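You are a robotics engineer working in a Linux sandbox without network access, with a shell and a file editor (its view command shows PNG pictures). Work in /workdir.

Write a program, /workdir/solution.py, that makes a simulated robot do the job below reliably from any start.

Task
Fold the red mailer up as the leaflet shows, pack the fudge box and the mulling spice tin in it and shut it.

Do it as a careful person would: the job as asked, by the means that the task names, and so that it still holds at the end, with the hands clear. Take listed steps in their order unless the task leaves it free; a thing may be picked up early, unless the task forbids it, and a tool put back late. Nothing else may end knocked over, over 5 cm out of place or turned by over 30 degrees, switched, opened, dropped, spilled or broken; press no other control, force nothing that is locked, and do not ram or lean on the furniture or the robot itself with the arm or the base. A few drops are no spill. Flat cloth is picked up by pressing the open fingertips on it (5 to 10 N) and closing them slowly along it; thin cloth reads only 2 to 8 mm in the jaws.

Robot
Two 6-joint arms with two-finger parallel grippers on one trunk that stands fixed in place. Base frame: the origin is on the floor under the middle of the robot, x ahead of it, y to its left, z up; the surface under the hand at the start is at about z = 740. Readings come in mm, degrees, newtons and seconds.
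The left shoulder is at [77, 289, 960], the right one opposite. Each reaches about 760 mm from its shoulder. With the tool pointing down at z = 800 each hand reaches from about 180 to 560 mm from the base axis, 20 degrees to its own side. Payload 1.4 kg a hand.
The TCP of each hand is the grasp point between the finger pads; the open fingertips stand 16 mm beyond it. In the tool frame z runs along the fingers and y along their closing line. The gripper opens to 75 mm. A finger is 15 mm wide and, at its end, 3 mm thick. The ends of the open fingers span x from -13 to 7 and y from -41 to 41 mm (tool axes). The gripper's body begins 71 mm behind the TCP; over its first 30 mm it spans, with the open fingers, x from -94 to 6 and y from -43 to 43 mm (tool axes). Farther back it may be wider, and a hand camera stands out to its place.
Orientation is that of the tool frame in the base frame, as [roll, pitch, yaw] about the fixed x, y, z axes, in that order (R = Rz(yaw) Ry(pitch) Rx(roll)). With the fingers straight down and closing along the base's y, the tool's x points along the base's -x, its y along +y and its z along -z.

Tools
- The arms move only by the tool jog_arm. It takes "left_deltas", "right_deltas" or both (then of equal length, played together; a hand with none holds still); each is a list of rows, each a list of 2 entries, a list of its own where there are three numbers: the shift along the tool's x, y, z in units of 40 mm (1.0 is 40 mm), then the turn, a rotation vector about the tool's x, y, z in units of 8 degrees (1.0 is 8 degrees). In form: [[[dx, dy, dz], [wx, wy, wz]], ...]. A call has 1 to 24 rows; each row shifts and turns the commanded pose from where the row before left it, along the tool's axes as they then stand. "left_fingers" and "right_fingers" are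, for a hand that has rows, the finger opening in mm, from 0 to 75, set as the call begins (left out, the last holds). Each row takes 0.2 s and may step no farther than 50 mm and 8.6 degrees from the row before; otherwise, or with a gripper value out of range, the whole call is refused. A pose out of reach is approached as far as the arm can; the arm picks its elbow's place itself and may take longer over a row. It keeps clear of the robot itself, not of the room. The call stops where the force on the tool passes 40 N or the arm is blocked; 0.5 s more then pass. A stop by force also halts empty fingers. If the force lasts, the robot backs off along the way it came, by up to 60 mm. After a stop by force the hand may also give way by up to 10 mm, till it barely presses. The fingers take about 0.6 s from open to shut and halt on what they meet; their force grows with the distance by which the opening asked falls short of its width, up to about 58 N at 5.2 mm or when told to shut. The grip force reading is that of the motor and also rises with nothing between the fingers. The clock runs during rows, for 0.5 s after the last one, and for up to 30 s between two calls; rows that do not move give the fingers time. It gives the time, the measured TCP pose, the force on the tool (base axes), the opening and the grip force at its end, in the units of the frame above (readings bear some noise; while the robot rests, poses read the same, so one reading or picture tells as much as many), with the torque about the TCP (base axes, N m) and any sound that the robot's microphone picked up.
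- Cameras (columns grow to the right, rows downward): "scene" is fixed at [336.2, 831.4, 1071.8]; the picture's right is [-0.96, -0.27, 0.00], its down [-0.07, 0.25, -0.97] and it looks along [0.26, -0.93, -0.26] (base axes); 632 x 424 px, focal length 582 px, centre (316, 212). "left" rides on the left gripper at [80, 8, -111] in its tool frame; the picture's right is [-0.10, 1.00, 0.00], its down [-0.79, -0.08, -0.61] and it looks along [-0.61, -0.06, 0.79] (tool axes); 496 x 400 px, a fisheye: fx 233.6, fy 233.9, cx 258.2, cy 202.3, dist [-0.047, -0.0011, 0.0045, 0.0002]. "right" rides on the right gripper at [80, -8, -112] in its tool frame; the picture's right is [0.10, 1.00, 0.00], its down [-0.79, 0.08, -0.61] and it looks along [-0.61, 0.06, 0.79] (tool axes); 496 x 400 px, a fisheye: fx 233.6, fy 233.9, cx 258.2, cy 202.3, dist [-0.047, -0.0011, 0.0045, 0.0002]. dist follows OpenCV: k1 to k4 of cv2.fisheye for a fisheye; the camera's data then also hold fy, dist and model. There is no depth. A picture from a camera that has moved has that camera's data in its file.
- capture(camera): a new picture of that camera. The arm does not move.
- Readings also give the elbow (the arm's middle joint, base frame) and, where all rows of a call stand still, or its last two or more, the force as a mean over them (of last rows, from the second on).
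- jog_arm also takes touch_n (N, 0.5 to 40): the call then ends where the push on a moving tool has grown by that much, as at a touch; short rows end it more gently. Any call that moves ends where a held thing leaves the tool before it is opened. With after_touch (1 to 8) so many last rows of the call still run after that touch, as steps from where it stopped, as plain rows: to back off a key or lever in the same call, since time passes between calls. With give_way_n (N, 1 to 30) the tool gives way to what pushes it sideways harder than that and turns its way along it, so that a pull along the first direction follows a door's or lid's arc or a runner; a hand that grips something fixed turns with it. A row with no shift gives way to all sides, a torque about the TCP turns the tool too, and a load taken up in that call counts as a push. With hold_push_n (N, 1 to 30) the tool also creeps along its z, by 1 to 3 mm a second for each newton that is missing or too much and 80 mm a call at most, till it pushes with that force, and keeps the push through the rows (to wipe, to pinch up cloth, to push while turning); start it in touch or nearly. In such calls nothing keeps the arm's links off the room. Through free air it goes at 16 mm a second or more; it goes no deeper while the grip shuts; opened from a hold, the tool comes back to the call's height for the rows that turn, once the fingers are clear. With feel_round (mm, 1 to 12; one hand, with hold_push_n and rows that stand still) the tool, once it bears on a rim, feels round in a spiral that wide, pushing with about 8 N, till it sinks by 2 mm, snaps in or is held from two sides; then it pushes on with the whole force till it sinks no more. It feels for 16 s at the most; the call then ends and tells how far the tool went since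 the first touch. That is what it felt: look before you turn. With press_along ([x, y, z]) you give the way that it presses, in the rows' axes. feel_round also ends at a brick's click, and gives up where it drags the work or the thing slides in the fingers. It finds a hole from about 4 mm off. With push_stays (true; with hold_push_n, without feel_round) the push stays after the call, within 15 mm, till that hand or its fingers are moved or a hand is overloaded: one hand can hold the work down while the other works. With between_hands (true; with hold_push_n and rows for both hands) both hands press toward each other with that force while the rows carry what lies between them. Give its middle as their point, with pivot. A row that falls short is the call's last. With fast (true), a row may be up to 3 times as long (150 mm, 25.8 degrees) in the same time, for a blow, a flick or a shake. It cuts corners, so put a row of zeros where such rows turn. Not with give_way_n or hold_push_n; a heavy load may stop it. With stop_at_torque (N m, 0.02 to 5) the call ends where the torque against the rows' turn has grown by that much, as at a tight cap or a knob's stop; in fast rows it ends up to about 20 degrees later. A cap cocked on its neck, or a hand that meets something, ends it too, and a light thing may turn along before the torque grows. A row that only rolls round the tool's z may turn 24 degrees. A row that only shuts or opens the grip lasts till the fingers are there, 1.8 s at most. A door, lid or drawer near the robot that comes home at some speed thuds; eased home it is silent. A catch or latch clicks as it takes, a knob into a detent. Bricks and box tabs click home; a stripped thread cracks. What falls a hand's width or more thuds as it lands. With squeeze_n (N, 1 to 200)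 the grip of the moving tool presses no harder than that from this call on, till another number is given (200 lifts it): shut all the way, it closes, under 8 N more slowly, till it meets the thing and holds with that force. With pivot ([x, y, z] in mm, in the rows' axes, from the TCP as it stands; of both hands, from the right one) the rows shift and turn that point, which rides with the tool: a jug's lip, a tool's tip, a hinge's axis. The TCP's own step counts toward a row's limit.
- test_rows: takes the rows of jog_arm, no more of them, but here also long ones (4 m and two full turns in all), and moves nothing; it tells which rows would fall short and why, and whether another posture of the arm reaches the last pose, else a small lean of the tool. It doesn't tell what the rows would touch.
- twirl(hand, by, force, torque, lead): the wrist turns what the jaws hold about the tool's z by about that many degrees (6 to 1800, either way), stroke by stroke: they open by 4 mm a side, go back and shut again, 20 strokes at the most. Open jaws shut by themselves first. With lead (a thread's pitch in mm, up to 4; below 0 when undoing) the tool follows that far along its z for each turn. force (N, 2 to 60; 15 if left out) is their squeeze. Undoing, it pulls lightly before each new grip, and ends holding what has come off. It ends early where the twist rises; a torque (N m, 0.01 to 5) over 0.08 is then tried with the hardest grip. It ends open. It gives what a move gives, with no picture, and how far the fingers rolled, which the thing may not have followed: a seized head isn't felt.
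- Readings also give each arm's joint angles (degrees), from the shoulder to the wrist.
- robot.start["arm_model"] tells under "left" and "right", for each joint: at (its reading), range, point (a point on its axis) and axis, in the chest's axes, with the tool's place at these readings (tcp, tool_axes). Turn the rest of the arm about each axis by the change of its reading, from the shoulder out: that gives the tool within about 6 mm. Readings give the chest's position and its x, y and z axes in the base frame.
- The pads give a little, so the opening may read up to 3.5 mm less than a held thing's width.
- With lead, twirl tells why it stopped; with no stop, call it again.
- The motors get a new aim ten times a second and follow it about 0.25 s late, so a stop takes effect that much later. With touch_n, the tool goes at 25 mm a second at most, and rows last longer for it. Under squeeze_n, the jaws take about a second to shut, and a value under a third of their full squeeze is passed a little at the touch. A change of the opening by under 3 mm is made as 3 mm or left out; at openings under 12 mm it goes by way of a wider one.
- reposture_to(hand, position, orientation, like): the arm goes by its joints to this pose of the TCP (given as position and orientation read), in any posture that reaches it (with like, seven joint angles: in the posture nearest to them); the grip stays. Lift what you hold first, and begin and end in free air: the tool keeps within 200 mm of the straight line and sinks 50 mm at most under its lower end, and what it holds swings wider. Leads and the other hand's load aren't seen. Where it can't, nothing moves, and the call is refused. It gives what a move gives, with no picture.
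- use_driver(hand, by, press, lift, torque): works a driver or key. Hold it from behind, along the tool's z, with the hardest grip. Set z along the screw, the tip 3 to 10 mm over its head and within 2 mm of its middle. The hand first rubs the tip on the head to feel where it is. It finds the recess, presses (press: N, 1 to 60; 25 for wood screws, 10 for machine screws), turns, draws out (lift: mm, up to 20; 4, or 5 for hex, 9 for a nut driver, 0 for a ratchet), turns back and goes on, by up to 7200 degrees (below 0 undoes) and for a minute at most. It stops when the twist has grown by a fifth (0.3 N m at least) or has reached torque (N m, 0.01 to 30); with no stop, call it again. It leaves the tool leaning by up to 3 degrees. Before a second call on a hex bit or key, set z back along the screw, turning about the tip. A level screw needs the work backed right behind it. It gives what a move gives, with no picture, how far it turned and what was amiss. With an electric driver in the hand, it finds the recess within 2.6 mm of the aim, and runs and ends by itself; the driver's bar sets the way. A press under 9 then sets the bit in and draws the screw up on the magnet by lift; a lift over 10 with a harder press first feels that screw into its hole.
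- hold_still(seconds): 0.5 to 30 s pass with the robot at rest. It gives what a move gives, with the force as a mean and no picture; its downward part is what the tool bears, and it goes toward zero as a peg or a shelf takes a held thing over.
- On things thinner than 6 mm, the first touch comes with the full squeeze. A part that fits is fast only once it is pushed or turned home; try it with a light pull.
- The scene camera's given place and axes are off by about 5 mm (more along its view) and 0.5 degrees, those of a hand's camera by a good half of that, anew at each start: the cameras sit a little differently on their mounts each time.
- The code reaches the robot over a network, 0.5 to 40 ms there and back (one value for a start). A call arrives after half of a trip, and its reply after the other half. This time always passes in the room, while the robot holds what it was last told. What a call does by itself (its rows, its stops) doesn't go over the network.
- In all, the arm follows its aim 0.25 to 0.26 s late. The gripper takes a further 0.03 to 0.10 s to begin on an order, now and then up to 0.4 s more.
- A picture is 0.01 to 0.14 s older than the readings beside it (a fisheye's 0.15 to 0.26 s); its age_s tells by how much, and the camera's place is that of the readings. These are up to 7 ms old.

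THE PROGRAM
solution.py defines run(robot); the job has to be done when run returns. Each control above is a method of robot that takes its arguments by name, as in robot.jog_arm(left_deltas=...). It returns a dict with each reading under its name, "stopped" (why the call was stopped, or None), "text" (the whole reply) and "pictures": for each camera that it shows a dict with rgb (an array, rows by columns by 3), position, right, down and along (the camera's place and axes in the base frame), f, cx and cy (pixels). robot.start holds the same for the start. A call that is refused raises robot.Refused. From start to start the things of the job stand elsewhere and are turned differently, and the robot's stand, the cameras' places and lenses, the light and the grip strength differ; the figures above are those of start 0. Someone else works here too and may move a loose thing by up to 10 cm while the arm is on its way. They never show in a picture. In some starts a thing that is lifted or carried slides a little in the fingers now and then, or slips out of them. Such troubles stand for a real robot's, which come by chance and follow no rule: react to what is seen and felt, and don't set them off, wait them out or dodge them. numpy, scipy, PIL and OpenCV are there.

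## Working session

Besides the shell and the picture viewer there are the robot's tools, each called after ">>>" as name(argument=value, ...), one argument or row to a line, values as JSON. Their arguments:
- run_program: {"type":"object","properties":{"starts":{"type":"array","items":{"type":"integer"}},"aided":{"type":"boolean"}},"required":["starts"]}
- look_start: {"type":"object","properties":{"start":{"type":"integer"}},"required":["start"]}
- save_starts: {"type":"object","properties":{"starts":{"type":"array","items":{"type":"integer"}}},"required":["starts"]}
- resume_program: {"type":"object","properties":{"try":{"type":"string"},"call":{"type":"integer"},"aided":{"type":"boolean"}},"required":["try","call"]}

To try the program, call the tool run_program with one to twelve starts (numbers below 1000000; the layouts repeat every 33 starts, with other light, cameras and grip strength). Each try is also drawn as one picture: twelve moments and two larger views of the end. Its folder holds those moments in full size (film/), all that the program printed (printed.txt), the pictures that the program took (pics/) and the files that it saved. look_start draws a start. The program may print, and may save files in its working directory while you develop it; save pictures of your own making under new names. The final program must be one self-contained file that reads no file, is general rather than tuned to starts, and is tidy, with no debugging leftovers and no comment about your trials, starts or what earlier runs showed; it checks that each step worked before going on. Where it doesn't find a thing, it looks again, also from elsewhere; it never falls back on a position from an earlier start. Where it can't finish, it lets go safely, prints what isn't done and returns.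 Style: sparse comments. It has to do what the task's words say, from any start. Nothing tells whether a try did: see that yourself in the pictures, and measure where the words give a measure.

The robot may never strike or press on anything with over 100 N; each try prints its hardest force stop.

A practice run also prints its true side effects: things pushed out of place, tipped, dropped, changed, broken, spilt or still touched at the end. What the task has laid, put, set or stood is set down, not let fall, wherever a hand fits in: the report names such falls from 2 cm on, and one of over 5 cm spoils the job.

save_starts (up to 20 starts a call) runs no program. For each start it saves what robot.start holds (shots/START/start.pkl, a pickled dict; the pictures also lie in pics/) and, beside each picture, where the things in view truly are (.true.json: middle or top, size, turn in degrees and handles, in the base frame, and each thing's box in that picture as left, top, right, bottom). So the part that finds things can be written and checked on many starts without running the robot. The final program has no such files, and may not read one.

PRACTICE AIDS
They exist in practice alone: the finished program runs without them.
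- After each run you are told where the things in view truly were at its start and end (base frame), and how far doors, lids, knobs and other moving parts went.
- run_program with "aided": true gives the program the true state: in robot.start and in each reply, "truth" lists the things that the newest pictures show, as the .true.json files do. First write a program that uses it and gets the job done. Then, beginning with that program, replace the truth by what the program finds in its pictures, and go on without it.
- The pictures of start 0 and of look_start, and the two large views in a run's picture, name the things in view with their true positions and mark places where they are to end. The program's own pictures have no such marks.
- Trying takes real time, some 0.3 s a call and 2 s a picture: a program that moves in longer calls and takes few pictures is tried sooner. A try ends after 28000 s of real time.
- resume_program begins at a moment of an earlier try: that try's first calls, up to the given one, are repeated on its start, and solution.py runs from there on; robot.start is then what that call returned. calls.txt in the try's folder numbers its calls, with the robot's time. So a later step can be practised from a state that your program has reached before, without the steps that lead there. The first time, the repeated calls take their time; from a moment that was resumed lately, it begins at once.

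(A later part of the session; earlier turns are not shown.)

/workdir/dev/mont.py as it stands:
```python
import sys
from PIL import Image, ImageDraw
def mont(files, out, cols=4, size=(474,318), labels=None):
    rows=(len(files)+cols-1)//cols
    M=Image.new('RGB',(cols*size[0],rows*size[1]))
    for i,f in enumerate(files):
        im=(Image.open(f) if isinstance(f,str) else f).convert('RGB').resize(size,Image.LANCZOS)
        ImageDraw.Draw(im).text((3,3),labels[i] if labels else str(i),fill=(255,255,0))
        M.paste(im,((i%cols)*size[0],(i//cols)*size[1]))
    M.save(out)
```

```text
truly, parts that move: red mailer right wall top turns from 90 (shut) to 0 (open) degrees: 0 at the start, -0.1 to 99.3 on the way, 90.3 at the end; red mailer right inner wall turns from 90 (shut) to 0 (open) degrees: 0 at the start, 0 to 98.9 on the way, 89.1 at the end; red mailer right front ear turns from 90 (shut) to 0 (open) degrees: -0 at the start, -11 to 172 on the way, 89.5 at the end; red mailer right outer wall turns from 90 (shut) to 0 (open) degrees: -0 at the start, -0 to 90.4 on the way, 89.6 at the end; red mailer right back ear turns from 90 (shut) to 0 (open) degrees: 0 at the start, -77.1 to 170 on the way, 89.5 at the end; red mailer front wall turns from 90 (shut) to 0 (open) degrees: 0 at the start, 0 to 142.8 on the way, 89.2 at the end; red mailer back wall turns from 90 (shut) to 0 (open) degrees: -0 at the start, -0 to 160.9 on the way, 91.2 at the end; red mailer right lid wing turns from 90 (shut) to 0 (open) degrees: 0 at the start, 0 to 172 on the way, 95.8 at the end
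The mailer is folded, packed and shut.

start 99015: the program ran to its end; ended at 775 s after 456 calls; force stops 0; side effects: none; picture: runs/102_start99015/film.png
truly, at the start (base frame, mm): red mailer middle [435.0, -56.0, 741.0], turned -91.0 degrees; fudge box middle [579.0, 220.0, 749.0], turned 36.0 degrees; red mailer inside top [439.0, -56.0, 743.0], turned -91.0 degrees; mulling spice tin middle [390.0, -390.0, 749.0], turned 119.0 degrees; red mailer right inner wall middle [431.0, -250.0, 741.0], turned to 0.0 degrees (shut 90.0, open 0.0); red mailer left inner wall middle [439.0, 138.0, 741.0], turned to 0.0 degrees (shut 90.0, open 0.0); red mailer right wall top middle [432.0, -216.0, 741.0], turned to 0.0 degrees (shut 90.0, open 0.0); red mailer right front ear middle [346.0, -170.0, 741.0], turned to -0.0 degrees (shut 90.0, open 0.0); red mailer left wall top middle [438.0, 104.0, 741.0], turned to 0.0 degrees (shut 90.0, open 0.0); red mailer left front ear middle [351.0, 60.0, 741.0], turned to -0.0 degrees (shut 90.0, open 0.0); red mailer right outer wall middle [433.0, -181.0, 741.0], turned to -0.0 degrees (shut 90.0, open 0.0)
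truly, at the end (base frame, mm): red mailer middle [399.0, 0.0, 741.0], turned -91.0 degrees; fudge box middle [403.0, 2.0, 752.0], turned -90.0 degrees; red mailer inside top [403.0, 0.0, 743.0], turned -91.0 degrees; mulling spice tin middle [401.0, 2.0, 770.0], turned -90.0 degrees; red mailer left wall top middle [401.0, 90.0, 805.0], turned to 86.9 degrees (shut 90.0, open 0.0); red mailer right wall top middle [398.0, -90.0, 805.0], turned to 90.1 degrees (shut 90.0, open 0.0); red mailer left outer wall middle [401.0, 93.0, 773.0], turned to 89.6 degrees (shut 90.0, open 0.0); red mailer right outer wall middle [398.0, -94.0, 773.0], turned to 89.6 degrees (shut 90.0, open 0.0); red mailer left inner wall middle [401.0, 86.0, 774.0], turned to 92.5 degrees (shut 90.0, open 0.0); red mailer right inner wall middle [398.0, -87.0, 774.0], turned to 89.3 degrees (shut 90.0, open 0.0); red mailer left lid wing middle [402.0, 80.0, 779.0], turned to 94.9 degrees (shut 90.0, open 0.0); red mailer front wall middle [342.0, 1.0, 773.0], turned to 89.3 degrees (shut 90.0, open 0.0); red mailer tuck flap middle [346.0, 1.0, 772.0], turned to 88.2 degrees (shut 90.0, open 0.0); red mailer lid middle [400.0, 0.0, 802.0], turned to 91.4 degrees (shut 90.0, open 0.0); red mailer back wall middle [455.0, -1.0, 773.0], turned to 91.0 degrees (shut 90.0, open 0.0)
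truly, parts that move: red mailer right inner wall turns from 90 (shut) to 0 (open) degrees: 0 at the start, 0 to 99.6 on the way, 89.3 at the end; red mailer left inner wall turns from 90 (shut) to 0 (open) degrees: 0 at the start, -0.1 to 110.3 on the way, 92.5 at the end; red mailer right wall top turns from 90 (shut) to 0 (open) degrees: 0 at the start, -0.1 to 99.1 on the way, 90.1 at the end; red mailer right front ear turns from 90 (shut) to 0 (open) degrees: -0 at the start, -9.2 to 172 on the way, 89.5 at the end; red mailer left wall top turns from 90 (shut) to 0 (open) degrees: 0 at the start, -0.1 to 91.2 on the way, 86.9 at the end; red mailer left front ear turns from 90 (shut) to 0 (open) degrees: -0 at the start, -9.2 to 172 on the way, 89.5 at the end; red mailer right outer wall turns from 90 (shut) to 0 (open) degrees: -0 at the start, -0 to 90.4 on the way, 89.6 at the end; red mailer left outer wall turns from 90 (shut) to 0 (open) degrees: -0 at the start, -0 to 90.4 on the way, 89.6 at the end
The mailer is folded, packed and shut.

start 99017: the program ran to its end; ended at 743 s after 434 calls; force stops 0; side effects: none; picture: runs/102_start99017/film.png
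truly, at the start (base frame, mm): red mailer middle [406.0, -27.0, 741.0], turned -52.0 degrees; fudge box middle [382.0, 317.0, 749.0], turned 80.0 degrees; red mailer inside top [409.0, -24.0, 743.0], turned -52.0 degrees; mulling spice tin middle [506.0, -385.0, 749.0], turned 130.0 degrees; red mailer left wall top middle [307.0, 99.0, 741.0], turned to 0.0 degrees (shut 90.0, open 0.0); red mailer left inner wall middle [286.0, 126.0, 741.0], turned to 0.0 degrees (shut 90.0, open 0.0); red mailer left outer wall middle [328.0, 72.0, 741.0], turned to -0.0 degrees (shut 90.0, open 0.0); red mailer left back ear middle [403.0, 117.0, 741.0], turned to 0.0 degrees (shut 90.0, open 0.0); red mailer left front ear middle [266.0, 10.0, 741.0], turned to -0.0 degrees (shut 90.0, open 0.0); red mailer left lid wing middle [478.0, 164.0, 741.0], turned to 0.0 degrees (shut 90.0, open 0.0); red mailer back wall middle [475.0, 28.0, 741.0], turned to -0.0 degrees (shut 90.0, open 0.0); red mailer front wall middle [337.0, -81.0, 741.0], turned to 0.0 degrees (shut 90.0, open 0.0); red mailer lid middle [543.0, 81.0, 741.0], turned to -0.0 degrees (shut 90.0, open 0.0); red mailer right back ear middle [545.0, -64.0, 741.0], turned to 0.0 degrees (shut 90.0, open 0.0); red mailer right outer wall middle [483.0, -125.0, 741.0], turned to -0.0 degrees (shut 90.0, open 0.0); red mailer tuck flap middle [608.0, 132.0, 741.0], turned to -0.0 degrees (shut 90.0, open 0.0)
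truly, at the end (base frame, mm): red mailer middle [399.0, 6.0, 741.0], turned -90.0 degrees; fudge box middle [399.0, 5.0, 752.0], turned 90.0 degrees; red mailer inside top [403.0, 6.0, 743.0], turned -90.0 degrees; mulling spice tin middle [398.0, 3.0, 770.0], turned -90.0 degrees; red mailer left wall top middle [399.0, 96.0, 805.0], turned to 89.9 degrees (shut 90.0, open 0.0); red mailer right wall top middle [398.0, -84.0, 805.0], turned to 90.3 degrees (shut 90.0, open 0.0); red mailer left outer wall middle [399.0, 99.0, 773.0], turned to 89.6 degrees (shut 90.0, open 0.0); red mailer right outer wall middle [398.0, -88.0, 773.0], turned to 89.6 degrees (shut 90.0, open 0.0); red mailer left inner wall middle [399.0, 92.0, 774.0], turned to 89.4 degrees (shut 90.0, open 0.0); red mailer left lid wing middle [400.0, 86.0, 779.0], turned to 95.0 degrees (shut 90.0, open 0.0); red mailer right inner wall middle [398.0, -81.0, 773.0], turned to 89.1 degrees (shut 90.0, open 0.0); red mailer front wall middle [342.0, 6.0, 773.0], turned to 89.3 degrees (shut 90.0, open 0.0); red mailer tuck flap middle [345.0, 6.0, 772.0], turned to 88.3 degrees (shut 90.0, open 0.0); red mailer lid middle [399.0, 6.0, 802.0], turned to 91.3 degrees (shut 90.0, open 0.0); red mailer back wall middle [454.0, 6.0, 773.0], turned to 91.1 degrees (shut 90.0, open 0.0)
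truly, parts that move: red mailer left wall top turns from 90 (shut) to 0 (open) degrees: 0 at the start, 0 to 98 on the way, 89.9 at the end; red mailer left inner wall turns from 90 (shut) to 0 (open) degrees: 0 at the start, -0.1 to 109.6 on the way, 89.4 at the end; red mailer left outer wall turns from 90 (shut) to 0 (open) degrees: -0 at the start, -0 to 90.4 on the way, 89.6 at the end; red mailer left back ear turns from 90 (shut) to 0 (open) degrees: 0 at the start, -77.4 to 162.4 on the way, 89.5 at the end; red mailer left front ear turns from 90 (shut) to 0 (open) degrees: -0 at the start, -12.4 to 172 on the way, 89.5 at the end; red mailer left lid wing turns from 90 (shut) to 0 (open) degrees: 0 at the start, 0 to 172 on the way, 95 at the end; red mailer back wall turns from 90 (shut) to 0 (open) degrees: -0 at the start, -0 to 161 on the way, 91.1 at the end; red mailer front wall turns from 90 (shut) to 0 (open) degrees: 0 at the start, 0 to 143.5 on the way, 89.3 at the end
The mailer is folded, packed and shut.

start 99020: the program ran to its end; ended at 766 s after 446 calls; force stops 0; side effects: none; picture: runs/102_start99020/film.png
truly, at the start (base frame, mm): red mailer middle [409.0, 15.0, 741.0], turned -121.0 degrees; fudge box middle [673.0, 166.0, 749.0], turned 125.0 degrees; red mailer inside top [413.0, 13.0, 743.0], turned -121.0 degrees; mulling spice tin middle [547.0, -276.0, 749.0], turned -19.0 degrees; red mailer right wall top middle [326.0, -122.0, 741.0], turned to 0.0 degrees (shut 90.0, open 0.0); red mailer right inner wall middle [308.0, -151.0, 741.0], turned to 0.0 degrees (shut 90.0, open 0.0); red mailer right outer wall middle [344.0, -92.0, 741.0], turned to -0.0 degrees (shut 90.0, open 0.0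); red mailer right front ear middle [275.0, -38.0, 741.0], turned to -0.0 degrees (shut 90.0, open 0.0); red mailer right back ear middle [423.0, -128.0, 741.0], turned to 0.0 degrees (shut 90.0, open 0.0); red mailer front wall middle [334.0, 60.0, 741.0], turned to 0.0 degrees (shut 90.0, open 0.0); red mailer back wall middle [484.0, -31.0, 741.0], turned to -0.0 degrees (shut 90.0, open 0.0); red mailer right lid wing middle [504.0, -166.0, 741.0], turned to 0.0 degrees (shut 90.0, open 0.0); red mailer lid middle [558.0, -76.0, 741.0], turned to -0.0 degrees (shut 90.0, open 0.0); red mailer left outer wall middle [474.0, 122.0, 741.0], turned to -0.0 degrees (shut 90.0, open 0.0); red mailer left front ear middle [395.0, 158.0, 741.0], turned to -0.0 degrees (shut 90.0, open 0.0); red mailer left back ear middle [543.0, 68.0, 741.0], turned to 0.0 degrees (shut 90.0, open 0.0)
truly, at the end (base frame, mm): red mailer middle [403.0, 2.0, 741.0], turned -91.0 degrees; fudge box middle [405.0, -3.0, 752.0], turned 90.0 degrees; red mailer inside top [407.0, 2.0, 743.0], turned -91.0 degrees; mulling spice tin middle [403.0, -6.0, 770.0], turned 89.0 degrees; red mailer right wall top middle [402.0, -88.0, 804.0], turned to 91.0 degrees (shut 90.0, open 0.0); red mailer left wall top middle [405.0, 92.0, 804.0], turned to 91.0 degrees (shut 90.0, open 0.0); red mailer right outer wall middle [402.0, -91.0, 773.0], turned to 89.6 degrees (shut 90.0, open 0.0); red mailer left outer wall middle [405.0, 96.0, 773.0], turned to 89.6 degrees (shut 90.0, open 0.0); red mailer right inner wall middle [402.0, -84.0, 773.0], turned to 88.4 degrees (shut 90.0, open 0.0); red mailer left inner wall middle [405.0, 89.0, 773.0], turned to 88.3 degrees (shut 90.0, open 0.0);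 red mailer left lid wing middle [406.0, 82.0, 779.0], turned to 95.3 degrees (shut 90.0, open 0.0); red mailer front wall middle [347.0, 3.0, 773.0], turned to 89.2 degrees (shut 90.0, open 0.0); red mailer tuck flap middle [350.0, 3.0, 772.0], turned to 88.3 degrees (shut 90.0, open 0.0); red mailer lid middle [404.0, 2.0, 802.0], turned to 91.3 degrees (shut 90.0, open 0.0); red mailer back wall middle [459.0, 1.0, 773.0], turned to 91.1 degrees (shut 90.0, open 0.0)
truly, parts that move: red mailer right wall top turns from 90 (shut) to 0 (open) degrees: 0 at the start, -0.1 to 99 on the way, 91 at the end; red mailer right inner wall turns from 90 (shut) to 0 (open) degrees: 0 at the start, 0 to 109.1 on the way, 88.4 at the end; red mailer right outer wall turns from 90 (shut) to 0 (open) degrees: -0 at the start, -0 to 90.4 on the way, 89.6 at the end; red mailer right front ear turns from 90 (shut) to 0 (open) degrees: -0 at the start, -9.9 to 172 on the way, 89.5 at the end; red mailer right back ear turns from 90 (shut) to 0 (open) degrees: 0 at the start, -75.5 to 168.1 on the way, 89.5 at the end; red mailer front wall turns from 90 (shut) to 0 (open) degrees: 0 at the start, 0 to 142.3 on the way, 89.2 at the end; red mailer back wall turns from 90 (shut) to 0 (open) degrees: -0 at the start, -0 to 160.5 on the way, 91.1 at the end; red mailer right lid wing turns from 90 (shut) to 0 (open) degrees: 0 at the start, 0 to 172 on the way, 93.9 at the end
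The mailer is folded, packed and shut.

start 99023: the program ran to its end; ended at 747 s after 434 calls; force stops 0; side effects: none; picture: runs/102_start99023/film.png
truly, at the start (base frame, mm): red mailer middle [452.0, 82.0, 741.0], turned 20.0 degrees; fudge box middle [376.0, 425.0, 749.0], turned 151.0 degrees; red mailer inside top [451.0, 86.0, 743.0], turned 20.0 degrees; mulling spice tin middle [334.0, -154.0, 749.0], turned 39.0 degrees; red mailer tuck flap middle [365.0, 324.0, 741.0], turned to -0.0 degrees (shut 90.0, open 0.0); red mailer lid middle [393.0, 246.0, 741.0], turned to -0.0 degrees (shut 90.0, open 0.0); red mailer left lid wing middle [294.0, 211.0, 741.0], turned to 0.0 degrees (shut 90.0, open 0.0); red mailer back wall middle [422.0, 165.0, 741.0], turned to -0.0 degrees (shut 90.0, open 0.0); red mailer right lid wing middle [492.0, 282.0, 741.0], turned to 0.0 degrees (shut 90.0, open 0.0); red mailer left back ear middle [315.0, 124.0, 741.0], turned to 0.0 degrees (shut 90.0, open 0.0); red mailer right back ear middle [531.0, 202.0, 741.0], turned to 0.0 degrees (shut 90.0, open 0.0); red mailer left outer wall middle [334.0, 39.0, 741.0], turned to -0.0 degrees (shut 90.0, open 0.0); red mailer left wall top middle [302.0, 28.0, 741.0], turned to 0.0 degrees (shut 90.0, open 0.0); red mailer left inner wall middle [269.0, 16.0, 741.0], turned to 0.0 degrees (shut 90.0, open 0.0); red mailer right outer wall middle [570.0, 124.0, 741.0], turned to -0.0 degrees (shut 90.0, open 0.0); red mailer right wall top middle [602.0, 136.0, 741.0], turned to 0.0 degrees (shut 90.0, open 0.0)
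truly, at the end (base frame, mm): red mailer middle [379.0, 4.0, 741.0], turned -90.0 degrees; red mailer inside top [383.0, 4.0, 743.0], turned -90.0 degrees; mulling spice tin middle [383.0, 2.0, 770.0], turned 90.0 degrees; red mailer left wall top middle [378.0, 94.0, 805.0], turned to 89.8 degrees (shut 90.0, open 0.0); red mailer right wall top middle [379.0, -86.0, 804.0], turned to 90.5 degrees (shut 90.0, open 0.0); red mailer left outer wall middle [378.0, 97.0, 773.0], turned to 89.6 degrees (shut 90.0, open 0.0); red mailer right outer wall middle [379.0, -90.0, 773.0], turned to 89.6 degrees (shut 90.0, open 0.0); red mailer left inner wall middle [378.0, 90.0, 774.0], turned to 89.6 degrees (shut 90.0, open 0.0); red mailer right inner wall middle [379.0, -83.0, 773.0], turned to 88.8 degrees (shut 90.0, open 0.0); red mailer left lid wing middle [379.0, 84.0, 779.0], turned to 94.4 degrees (shut 90.0, open 0.0); red mailer lid middle [379.0, 4.0, 802.0], turned to 91.2 degrees (shut 90.0, open 0.0); red mailer front wall middle [322.0, 4.0, 773.0], turned to 89.2 degrees (shut 90.0, open 0.0); red mailer tuck flap middle [325.0, 4.0, 772.0], turned to 88.4 degrees (shut 90.0, open 0.0); red mailer back wall middle [435.0, 4.0, 773.0], turned to 91.2 degrees (shut 90.0, open 0.0)
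truly, parts that move: red mailer tuck flap turns from 90 (shut) to 0 (open) degrees: -0 at the start, -0 to 118.9 on the way, 88.4 at the end; red mailer lid turns from 90 (shut) to 0 (open) degrees: -0 at the start, -29.5 to 91.3 on the way, 91.2 at the end; red mailer left lid wing turns from 90 (shut) to 0 (open) degrees: 0 at the start, 0 to 172 on the way, 94.4 at the end; red mailer back wall turns from 90 (shut) to 0 (open) degrees: -0 at the start, -0 to 161.1 on the way, 91.2 at the end; red mailer right lid wing turns from 90 (shut) to 0 (open) degrees: 0 at the start, -0.4 to 172 on the way, 93.9 at the end; red mailer left back ear turns from 90 (shut) to 0 (open) degrees: 0 at the start, -77.8 to 161.5 on the way, 89.5 at the end; red mailer right back ear turns from 90 (shut) to 0 (open) degrees: 0 at the start, -77.8 to 171.8 on the way, 89.5 at the end; red mailer left outer wall turns from 90 (shut) to 0 (open) degrees: -0 at the start, -0 to 90.4 on the way, 89.6 at the end
The mailer is folded, packed and shut.

start 99028: the program ran to its end; ended at 784 s after 457 calls; force stops 0; side effects: none; picture: runs/102_start99028/film.png
truly, at the start (base frame, mm): red mailer middle [391.0, -90.0, 741.0], turned -112.0 degrees; fudge box middle [663.0, 187.0, 749.0], turned 164.0 degrees; red mailer inside top [395.0, -91.0, 743.0], turned -112.0 degrees; mulling spice tin middle [544.0, -413.0, 749.0], turned -134.0 degrees; red mailer right inner wall middle [317.0, -269.0, 741.0], turned to 0.0 degrees (shut 90.0, open 0.0); red mailer right wall top middle [330.0, -237.0, 741.0], turned to 0.0 degrees (shut 90.0, open 0.0); red mailer right outer wall middle [344.0, -205.0, 741.0], turned to -0.0 degrees (shut 90.0, open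 0.0); red mailer right back ear middle [428.0, -229.0, 741.0], turned to 0.0 degrees (shut 90.0, open 0.0); red mailer right lid wing middle [513.0, -254.0, 741.0], turned to 0.0 degrees (shut 90.0, open 0.0)
truly, at the end (base frame, mm): red mailer middle [395.0, 2.0, 741.0], turned -91.0 degrees; fudge box middle [399.0, -2.0, 752.0], turned 89.0 degrees; red mailer inside top [399.0, 2.0, 743.0], turned -91.0 degrees; mulling spice tin middle [396.0, -2.0, 770.0], turned -91.0 degrees; red mailer right wall top middle [393.0, -88.0, 805.0], turned to 90.1 degrees (shut 90.0, open 0.0); red mailer left wall top middle [396.0, 92.0, 805.0], turned to 89.8 degrees (shut 90.0, open 0.0); red mailer right outer wall middle [393.0, -92.0, 773.0], turned to 89.6 degrees (shut 90.0, open 0.0); red mailer left outer wall middle [396.0, 95.0, 773.0], turned to 89.6 degrees (shut 90.0, open 0.0); red mailer right inner wall middle [393.0, -85.0, 774.0], turned to 89.3 degrees (shut 90.0, open 0.0); red mailer left inner wall middle [396.0, 88.0, 774.0], turned to 89.6 degrees (shut 90.0, open 0.0); red mailer left lid wing middle [397.0, 82.0, 779.0], turned to 94.4 degrees (shut 90.0, open 0.0); red mailer lid middle [395.0, 2.0, 802.0], turned to 91.2 degrees (shut 90.0, open 0.0); red mailer front wall middle [338.0, 3.0, 773.0], turned to 89.2 degrees (shut 90.0, open 0.0); red mailer tuck flap middle [341.0, 3.0, 772.0], turned to 88.4 degrees (shut 90.0, open 0.0); red mailer back wall middle [451.0, 1.0, 773.0], turned to 91.2 degrees (shut 90.0, open 0.0)
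truly, parts that move: red mailer right inner wall turns from 90 (shut) to 0 (open) degrees: 0 at the start, 0 to 99.6 on the way, 89.3 at the end; red mailer right wall top turns from 90 (shut) to 0 (open) degrees: 0 at the start, 0 to 99.2 on the way, 90.1 at the end; red mailer right outer wall turns from 90 (shut) to 0 (open) degrees: -0 at the start, -0 to 90.4 on the way, 89.6 at the end; red mailer right back ear turns from 90 (shut) to 0 (open) degrees: 0 at the start, -77.6 to 172 on the way, 89.5 at the end; red mailer right lid wing turns from 90 (shut) to 0 (open) degrees: 0 at the start, -0.4 to 172 on the way, 94.3 at the end; red mailer left front ear turns from 90 (shut) to 0 (open) degrees: -0 at the start, -8 to 172 on the way, 89.5 at the end; red mailer left inner wall turns from 90 (shut) to 0 (open) degrees: 0 at the start, 0 to 109.6 on the way, 89.6 at the end; red mailer left wall top turns from 90 (shut) to 0 (open) degrees: 0 at the start, -0.1 to 98.7 on the way, 89.8 at the end
The mailer is folded, packed and shut.

start 99031: the program ran to its end; ended at 732 s after 431 calls; force stops 0; side effects: none; picture: runs/102_start99031/film.png
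truly, at the start (base frame, mm): red mailer middle [451.0, 15.0, 741.0], turned 84.0 degrees; fudge box middle [370.0, 386.0, 749.0], turned 123.0 degrees; red mailer inside top [447.0, 15.0, 743.0], turned 84.0 degrees; mulling spice tin middle [321.0, -358.0, 749.0], turned -80.0 degrees; red mailer right back ear middle [377.0, 138.0, 741.0], turned to 0.0 degrees (shut 90.0, open 0.0); red mailer right lid wing middle [288.0, 138.0, 741.0], turned to 0.0 degrees (shut 90.0, open 0.0); red mailer right wall top middle [468.0, 174.0, 741.0], turned to 0.0 degrees (shut 90.0, open 0.0); red mailer right outer wall middle [464.0, 139.0, 741.0], turned to -0.0 degrees (shut 90.0, open 0.0); red mailer right inner wall middle [471.0, 208.0, 741.0], turned to 0.0 degrees (shut 90.0, open 0.0); red mailer back wall middle [363.0, 24.0, 741.0], turned to -0.0 degrees (shut 90.0, open 0.0); red mailer lid middle [277.0, 33.0, 741.0], turned to -0.0 degrees (shut 90.0, open 0.0); red mailer right front ear middle [549.0, 120.0, 741.0], turned to -0.0 degrees (shut 90.0, open 0.0); red mailer tuck flap middle [195.0, 42.0, 741.0], turned to -0.0 degrees (shut 90.0, open 0.0); red mailer front wall middle [538.0, 6.0, 741.0], turned to 0.0 degrees (shut 90.0, open 0.0); red mailer left lid wing middle [266.0, -71.0, 741.0], turned to 0.0 degrees (shut 90.0, open 0.0); red mailer left back ear middle [352.0, -90.0, 741.0], turned to 0.0 degrees (shut 90.0, open 0.0)
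truly, at the end (base frame, mm): red mailer middle [390.0, -1.0, 741.0], turned -92.0 degrees; fudge box middle [392.0, -2.0, 752.0], turned 88.0 degrees; red mailer inside top [394.0, -1.0, 743.0], turned -92.0 degrees; mulling spice tin middle [389.0, -6.0, 770.0], turned 88.0 degrees; red mailer right wall top middle [386.0, -91.0, 805.0], turned to 89.8 degrees (shut 90.0, open 0.0); red mailer left wall top middle [393.0, 89.0, 805.0], turned to 89.7 degrees (shut 90.0, open 0.0); red mailer right outer wall middle [386.0, -94.0, 773.0], turned to 89.6 degrees (shut 90.0, open 0.0); red mailer left outer wall middle [393.0, 93.0, 773.0], turned to 89.6 degrees (shut 90.0, open 0.0); red mailer right inner wall middle [387.0, -87.0, 774.0], turned to 89.5 degrees (shut 90.0, open 0.0); red mailer left inner wall middle [393.0, 85.0, 774.0], turned to 89.6 degrees (shut 90.0, open 0.0); red mailer left lid wing middle [394.0, 80.0, 779.0], turned to 93.6 degrees (shut 90.0, open 0.0); red mailer lid middle [390.0, -1.0, 802.0], turned to 91.3 degrees (shut 90.0, open 0.0); red mailer front wall middle [333.0, 1.0, 773.0], turned to 89.2 degrees (shut 90.0, open 0.0); red mailer tuck flap middle [336.0, 1.0, 772.0], turned to 88.3 degrees (shut 90.0, open 0.0); red mailer back wall middle [446.0, -3.0, 773.0], turned to 91.1 degrees (shut 90.0, open 0.0)
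truly, parts that move: red mailer right back ear turns from 90 (shut) to 0 (open) degrees: 0 at the start, -77.5 to 170.7 on the way, 89.5 at the end; red mailer right lid wing turns from 90 (shut) to 0 (open) degrees: 0 at the start, 0 to 172 on the way, 93.7 at the end; red mailer right wall top turns from 90 (shut) to 0 (open) degrees: 0 at the start, 0 to 99.2 on the way, 89.8 at the end; red mailer right outer wall turns from 90 (shut) to 0 (open) degrees: -0 at the start, -0 to 90.4 on the way, 89.6 at the end; red mailer right inner wall turns from 90 (shut) to 0 (open) degrees: 0 at the start, 0 to 109.6 on the way, 89.5 at the end; red mailer back wall turns from 90 (shut) to 0 (open) degrees: -0 at the start, -0 to 161.1 on the way, 91.1 at the end; red mailer lid turns from 90 (shut) to 0 (open) degrees: -0 at the start, -29.7 to 91.3 on the way, 91.3 at the end; red mailer right front ear turns from 90 (shut) to 0 (open) degrees: -0 at the start, -8.5 to 172 on the way, 89.5 at the end
The mailer is folded, packed and shut.
```

View /workdir/runs/102_start99002/film.png

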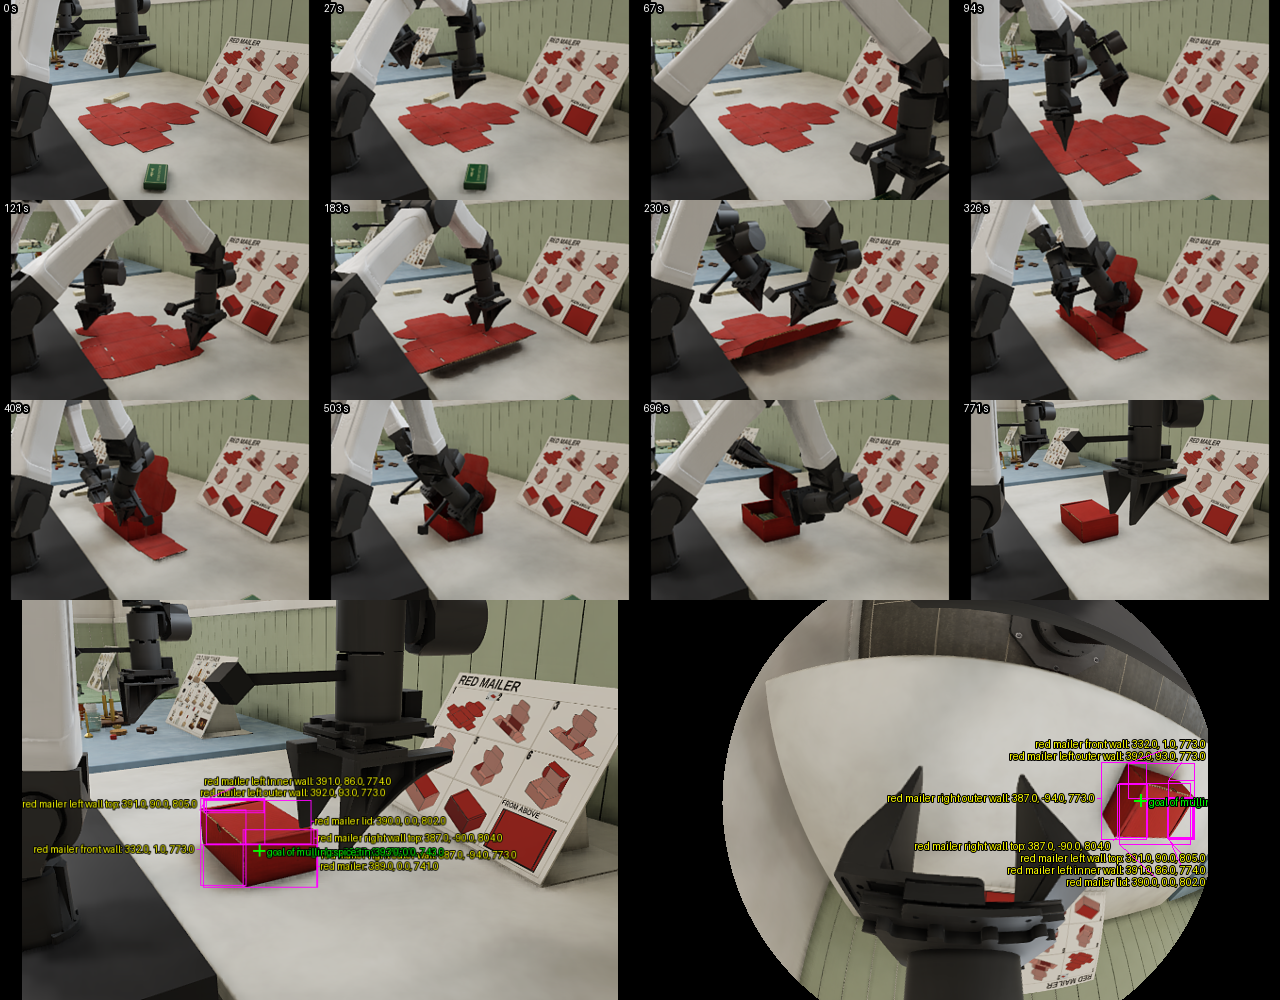

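```bash
cd /workdir && ls runs/102_start99002 runs/102_start99002/film && ls runs/102_start99002/pics | grep png | tr '\n' ' ' && echo && ls runs/102_start99023/pics | grep png | tr '\n' ' '; cat dev/v.py
```

```text
runs/102_start99002:
calls.txt
film
film.png
pics
printed.txt
solution.py

runs/102_start99002/film:
00_0s.png
01_27s.png
02_67s.png
03_94s.png
04_121s.png
05_183s.png
06_230s.png
07_326s.png
08_408s.png
09_503s.png
10_696s.png
11_771s.png
000_left.png 000_right.png 000_scene.png 001_left.png 002_right.png 008_left.png 010_left.png 013_left.png 015_left.png 018_right.png 020_right.png 023_right.png 025_left.png 035_left.png 039_right.png 050_right.png 056_right.png 062_right.png 063_left.png 067_right.png 073_right.png 074_left.png 078_right.png 084_right.png 085_left.png 088_right.png 094_right.png 095_left.png 099_right.png 112_right.png 114_right.png 123_right.png 126_right.png 139_left.png 159_left.png 167_left.png 181_right.png 183_right.png 185_left.png 199_right.png 202_right.png 213_left.png 223_right.png 229_right.png 231_right.png 234_right.png 241_right.png 243_right.png 251_left.png 256_left.png 258_left.png 262_left.png 266_left.png 271_left.png 273_left.png 279_left.png 291_left.png 309_left.png 316_left.png 324_right.png 330_right.png 342_right.png 356_right.png 363_left.png 374_left.png 377_right.png 389_right.png 392_left.png 399_right.png 408_right.png 415_left.png 434_left.png 443_left.png 452_right.png 471_right.png 480_right.png 487_right.png 489_right.png 491_right.png 493_right.png 495_right.png 506_right.png 507_right.png 
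000_left.png 000_right.png 000_scene.png 001_left.png 002_right.png 007_left.png 010_left.png 012_left.png 015_left.png 017_right.png 019_left.png 030_left.png 034_right.png 044_right.png 050_right.png 056_right.png 057_left.png 061_right.png 067_right.png 068_left.png 071_right.png 077_right.png 078_left.png 082_right.png 097_right.png 099_right.png 112_right.png 114_right.png 132_left.png 154_left.png 162_left.png 176_right.png 179_right.png 181_left.png 195_right.png 198_right.png 210_left.png 217_right.png 223_right.png 225_right.png 229_right.png 235_right.png 237_right.png 246_left.png 251_left.png 254_left.png 257_left.png 261_left.png 267_left.png 272_left.png 285_left.png 295_left.png 302_left.png 307_right.png 312_right.png 325_right.png 334_right.png 341_left.png 353_left.png 356_right.png 366_right.png 369_left.png 377_right.png 385_right.png 392_left.png 411_left.png 420_left.png 428_right.png 447_right.png 456_right.png 463_right.png 465_right.png 467_right.png 469_right.png 471_right.png 482_right.png 483_right.png import sys,glob,os
sys.path.insert(0,'/workdir/dev')
from mont import mont
from PIL import Image
# usage: v.py run tag1 tag2 ... [crop=l,t,r,b] [cols=n] [w=px]
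a=sys.argv[1:]; o=dict(x.split('=') for x in a if '=' in x); a=[x for x in a if '=' not in x]
runs=sorted(glob.glob('/workdir/runs/*'))
d=runs[-1] if a[0]=='-' else [r for r in runs if os.path.basename(r).startswith(a[0])][-1]
fs=[]
for t in a[1:]: fs+=sorted(glob.glob(f'{d}/{t}_*.png') or glob.glob(f'{d}/{t}.png') or glob.glob(f'{d}/{t}'),key=os.path.getmtime)
ims=[]
for f in fs:
    im=Image.open(f).convert('RGB')
    if 'crop' in o and im.size[0]>600: im=im.crop(tuple(map(int,o['crop'].split(','))))
    if 'hcrop' in o and im.size[0]==496: im=im.crop(tuple(map(int,o['hcrop'].split(','))))
    ims.append(im.point(lambda v:int(255*(v/255)**.75)))
w=int(o.get('w',520)); cols=min(int(o.get('cols',3)),len(ims))
mont(ims,'/workdir/dev/a.png',cols,(w,int(w*ims[0].size[1]/ims[0].size[0])),[os.path.basename(f)[:-4] for f in fs])
```

```bash
cd /workdir && python - <<'E'
import sys; sys.path.insert(0,'dev')
from mont import mont
from PIL import Image
fs=[f'runs/102_start99002/pics/{n}.png' for n in ('374_left','389_right','392_left')]+[f'runs/102_start99023/pics/{n}.png' for n in ('353_left','366_right','369_left')]
mont([Image.open(f).convert('RGB').point(lambda v:int(255*(v/255)**.75)) for f in fs],'dev/a.png',3,(440,355),[f[14:19]+' '+f.split('/')[-1][:-4] for f in fs])
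E
```

```text
(no output)
```

View /workdir/dev/a.png

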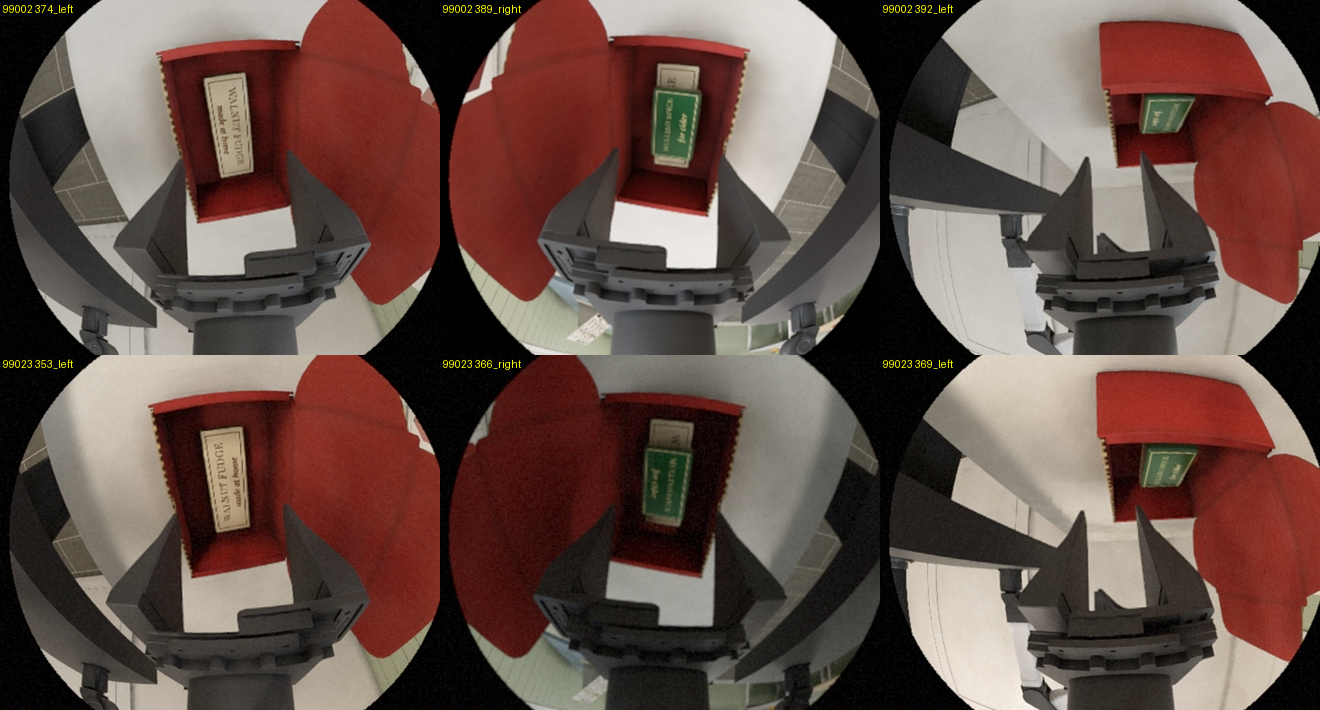

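```bash
cd /workdir && for d in runs/102_start*; do echo -n "${d: -5} "; ls $d/pics | grep png | grep -v '^000' | sed -E 's/[0-9]+_(.).*/\1/' | tr -d '\n' | rev | awk '{printf "%-100s", $0}' | rev; echo -n " repost=$(grep -c reposture $d/calls.txt)"; echo; done; ls runs/102_start99012/pics | grep png | sed 's/.png//' | tr '\n' ' '
```

```text
99002  repost=8
99004  repost=8
99006  repost=6
99010  repost=4
99011  repost=8
99012  repost=14
99015  repost=6
99017  repost=0
99020  repost=0
99023  repost=2
99028  repost=6
99031  repost=0
000_left 000_right 000_scene 001_left 002_right 008_left 010_left 013_left 015_left 018_right 020_right 023_right 025_right 028_left 040_left 044_right 054_right 059_right 066_right 067_left 070_right 077_right 078_left 082_right 088_right 089_left 092_right 098_right 099_left 103_right 109_right 110_left 113_right 127_right 130_right 143_right 146_right 163_left 167_right 184_left 189_right 203_left 222_left 230_left 244_right 246_right 248_left 262_right 265_right 276_left 283_right 288_right 290_right 294_right 300_right 302_right 310_left 315_left 317_left 321_left 325_left 330_left 332_left 337_left 350_left 363_left 369_left 375_right 380_right 393_right 404_right 412_left 425_left 428_left 430_left 432_left 434_left 438_left 449_left 452_right 463_right 467_left 476_right 481_right 489_left 507_left 516_left 522_right 541_right 549_right 556_right 558_right 560_right 566_right 571_right 582_right 583_right bash: rev: command not found
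bash: rev: command not found
bash: rev: command not found
bash: rev: command not found
bash: rev: command not found
bash: rev: command not found
bash: rev: command not found
bash: rev: command not found
bash: rev: command not found
bash: rev: command not found
bash: rev: command not found
bash: rev: command not found
bash: rev: command not found
bash: rev: command not found
bash: rev: command not found
bash: rev: command not found
bash: rev: command not found
bash: rev: command not found
bash: rev: command not found
bash: rev: command not found
bash: rev: command not found
bash: rev: command not found
bash: rev: command not found
bash: rev: command not found
```

View /workdir/runs/102_start99012/film.png

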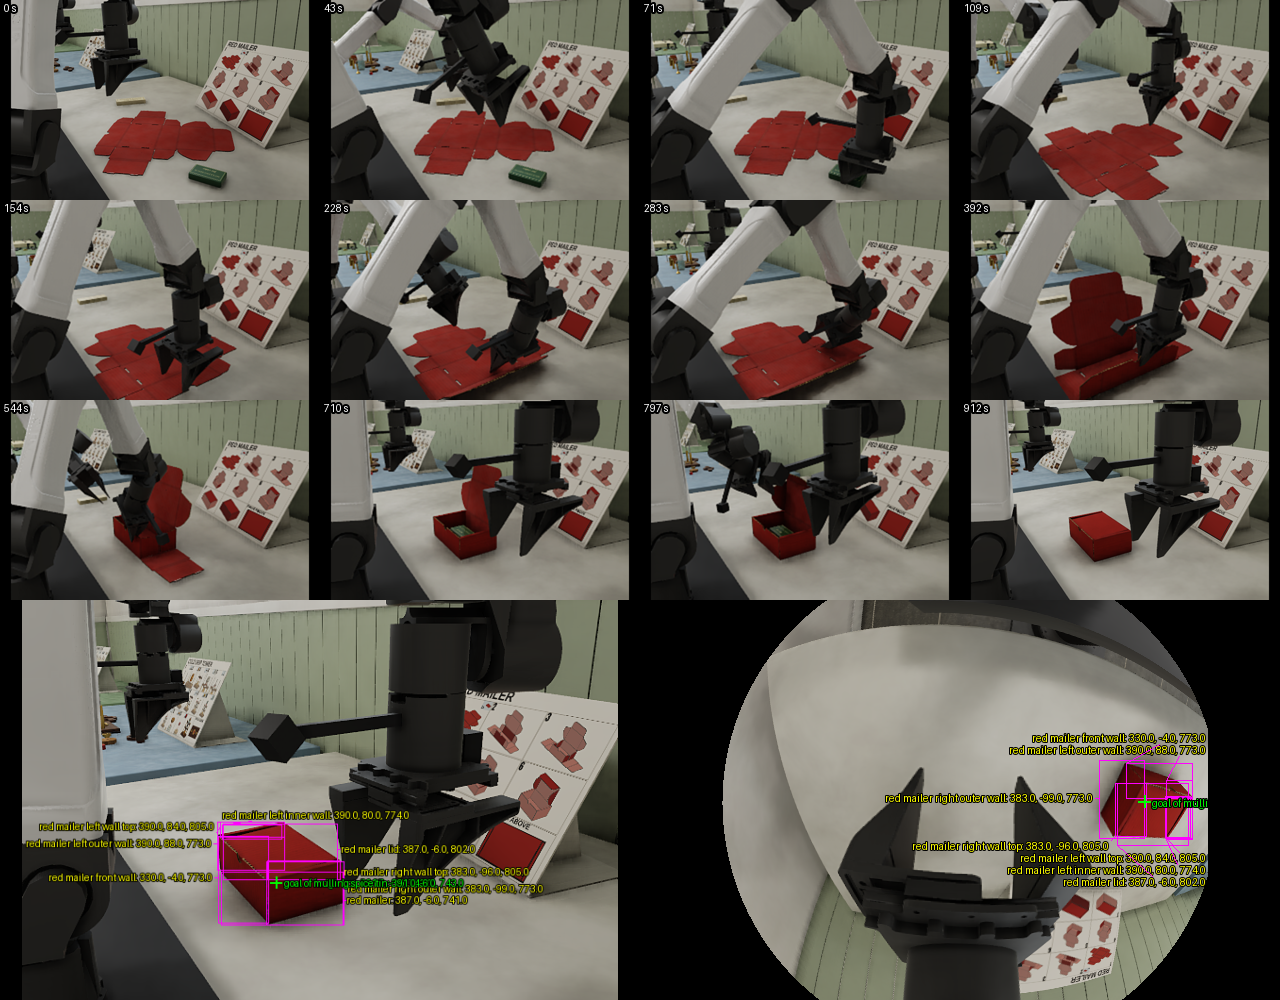

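```bash
cd /workdir && python - <<'E'
import sys,glob,os; sys.path.insert(0,'dev')
from mont import mont
from PIL import Image
for d in sorted(glob.glob('runs/102_start*')):
    s=''.join(os.path.basename(f).split('_')[1][0] for f in sorted(glob.glob(d+'/pics/*.png'))[3:])
    print(d[-5:], s[:22], '...', s[-36:].rjust(36))
fs=[f'runs/102_start99012/pics/{n}_left.png' for n in (412,425,428,430,432,434,438,449)]
mont([Image.open(f).convert('RGB').point(lambda v:int(255*(v/255)**.75)) for f in fs],'dev/a.png',4,(330,266),[f.split('/')[-1][:-4] for f in fs])
E
```

```text
99002 lrllllrrrllrrrrlrrlrrl ... rlllllllllllrrrrllrrlrrlllrrrrrrrrrr
99004 lrllllrrllrrrrlrrlrrlr ... rlllllllllllrrrrllrrlrrlllrrrrrrrrrr
99006 lrlllrrrllrrrrlrrlrrlr ... lllllllllrrrrrllrrlrrllllrrrrrrrrrrr
99010 lrlllrrrllrrrrlrrlrrrr ... lllllllllllrrrrrllrrlrrlllrrrrrrrrrr
99011 lrllllrrrrllrrrrlrrlrr ... rlllllllllllrrrrllrrlrrlllrrrrrrrrrr
99012 lrllllrrrrllrrrrlrrlrr ... llllllrrrrllllllllrrlrrlllrrrrrrrrrr
99015 lrlllrrrrllrrrrlrrlrrl ... lllllllllllrrrrllrrrlrrlllrrrrrrrrrr
99017 lrllllrrrrllrrrrlrrlrr ... rlllllllllllrrrrllrrlrrlllrrrrrrrrrr
99020 lrllllrrrrllrrrrlrrlrr ... lllllllllllrrrrllrrlrrlllrrrrrrrrrrr
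99023 lrllllrllrrrrlrrlrrlrr ... rrllllllllllrrrrllrrlrrlllrrrrrrrrrr
99028 lrlllrrrrllrrrrlrrlrrl ... rlllllllllllrrrrllrrlrrlllrrrrrrrrrr
99031 lrllllrrrrllrrrrlrrlrr ... rlllllllllllrrrrllrrlrrlllrrrrrrrrrr
```

View /workdir/dev/a.png

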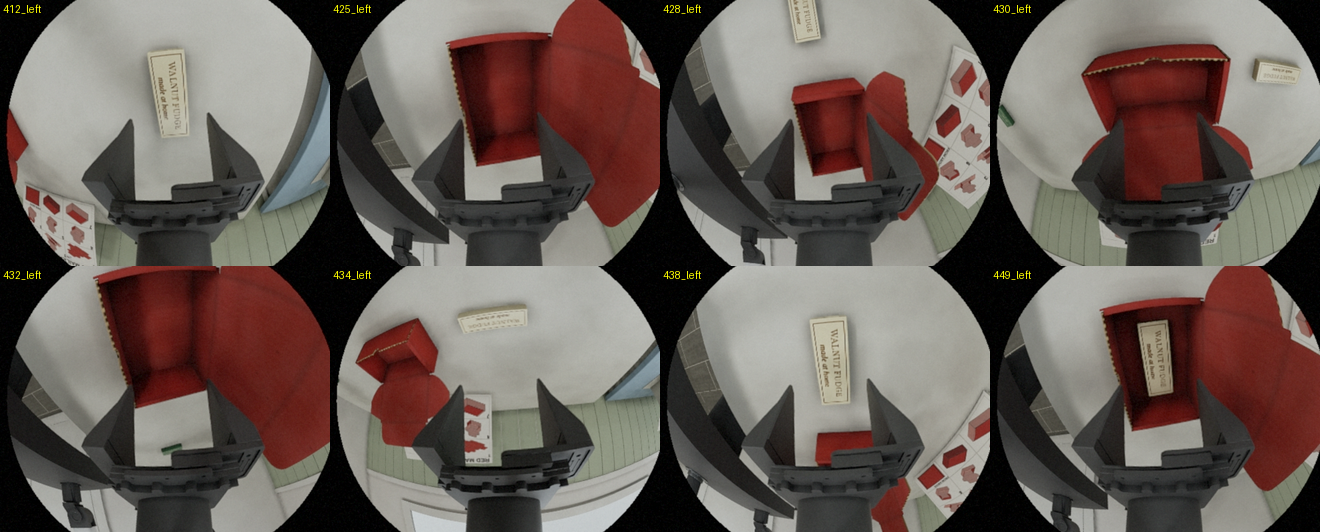

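```bash
cd /workdir && md5sum solution.py
```

```text
d05a87b1dc20df56e59e0f2cb9935e0c  solution.py
```

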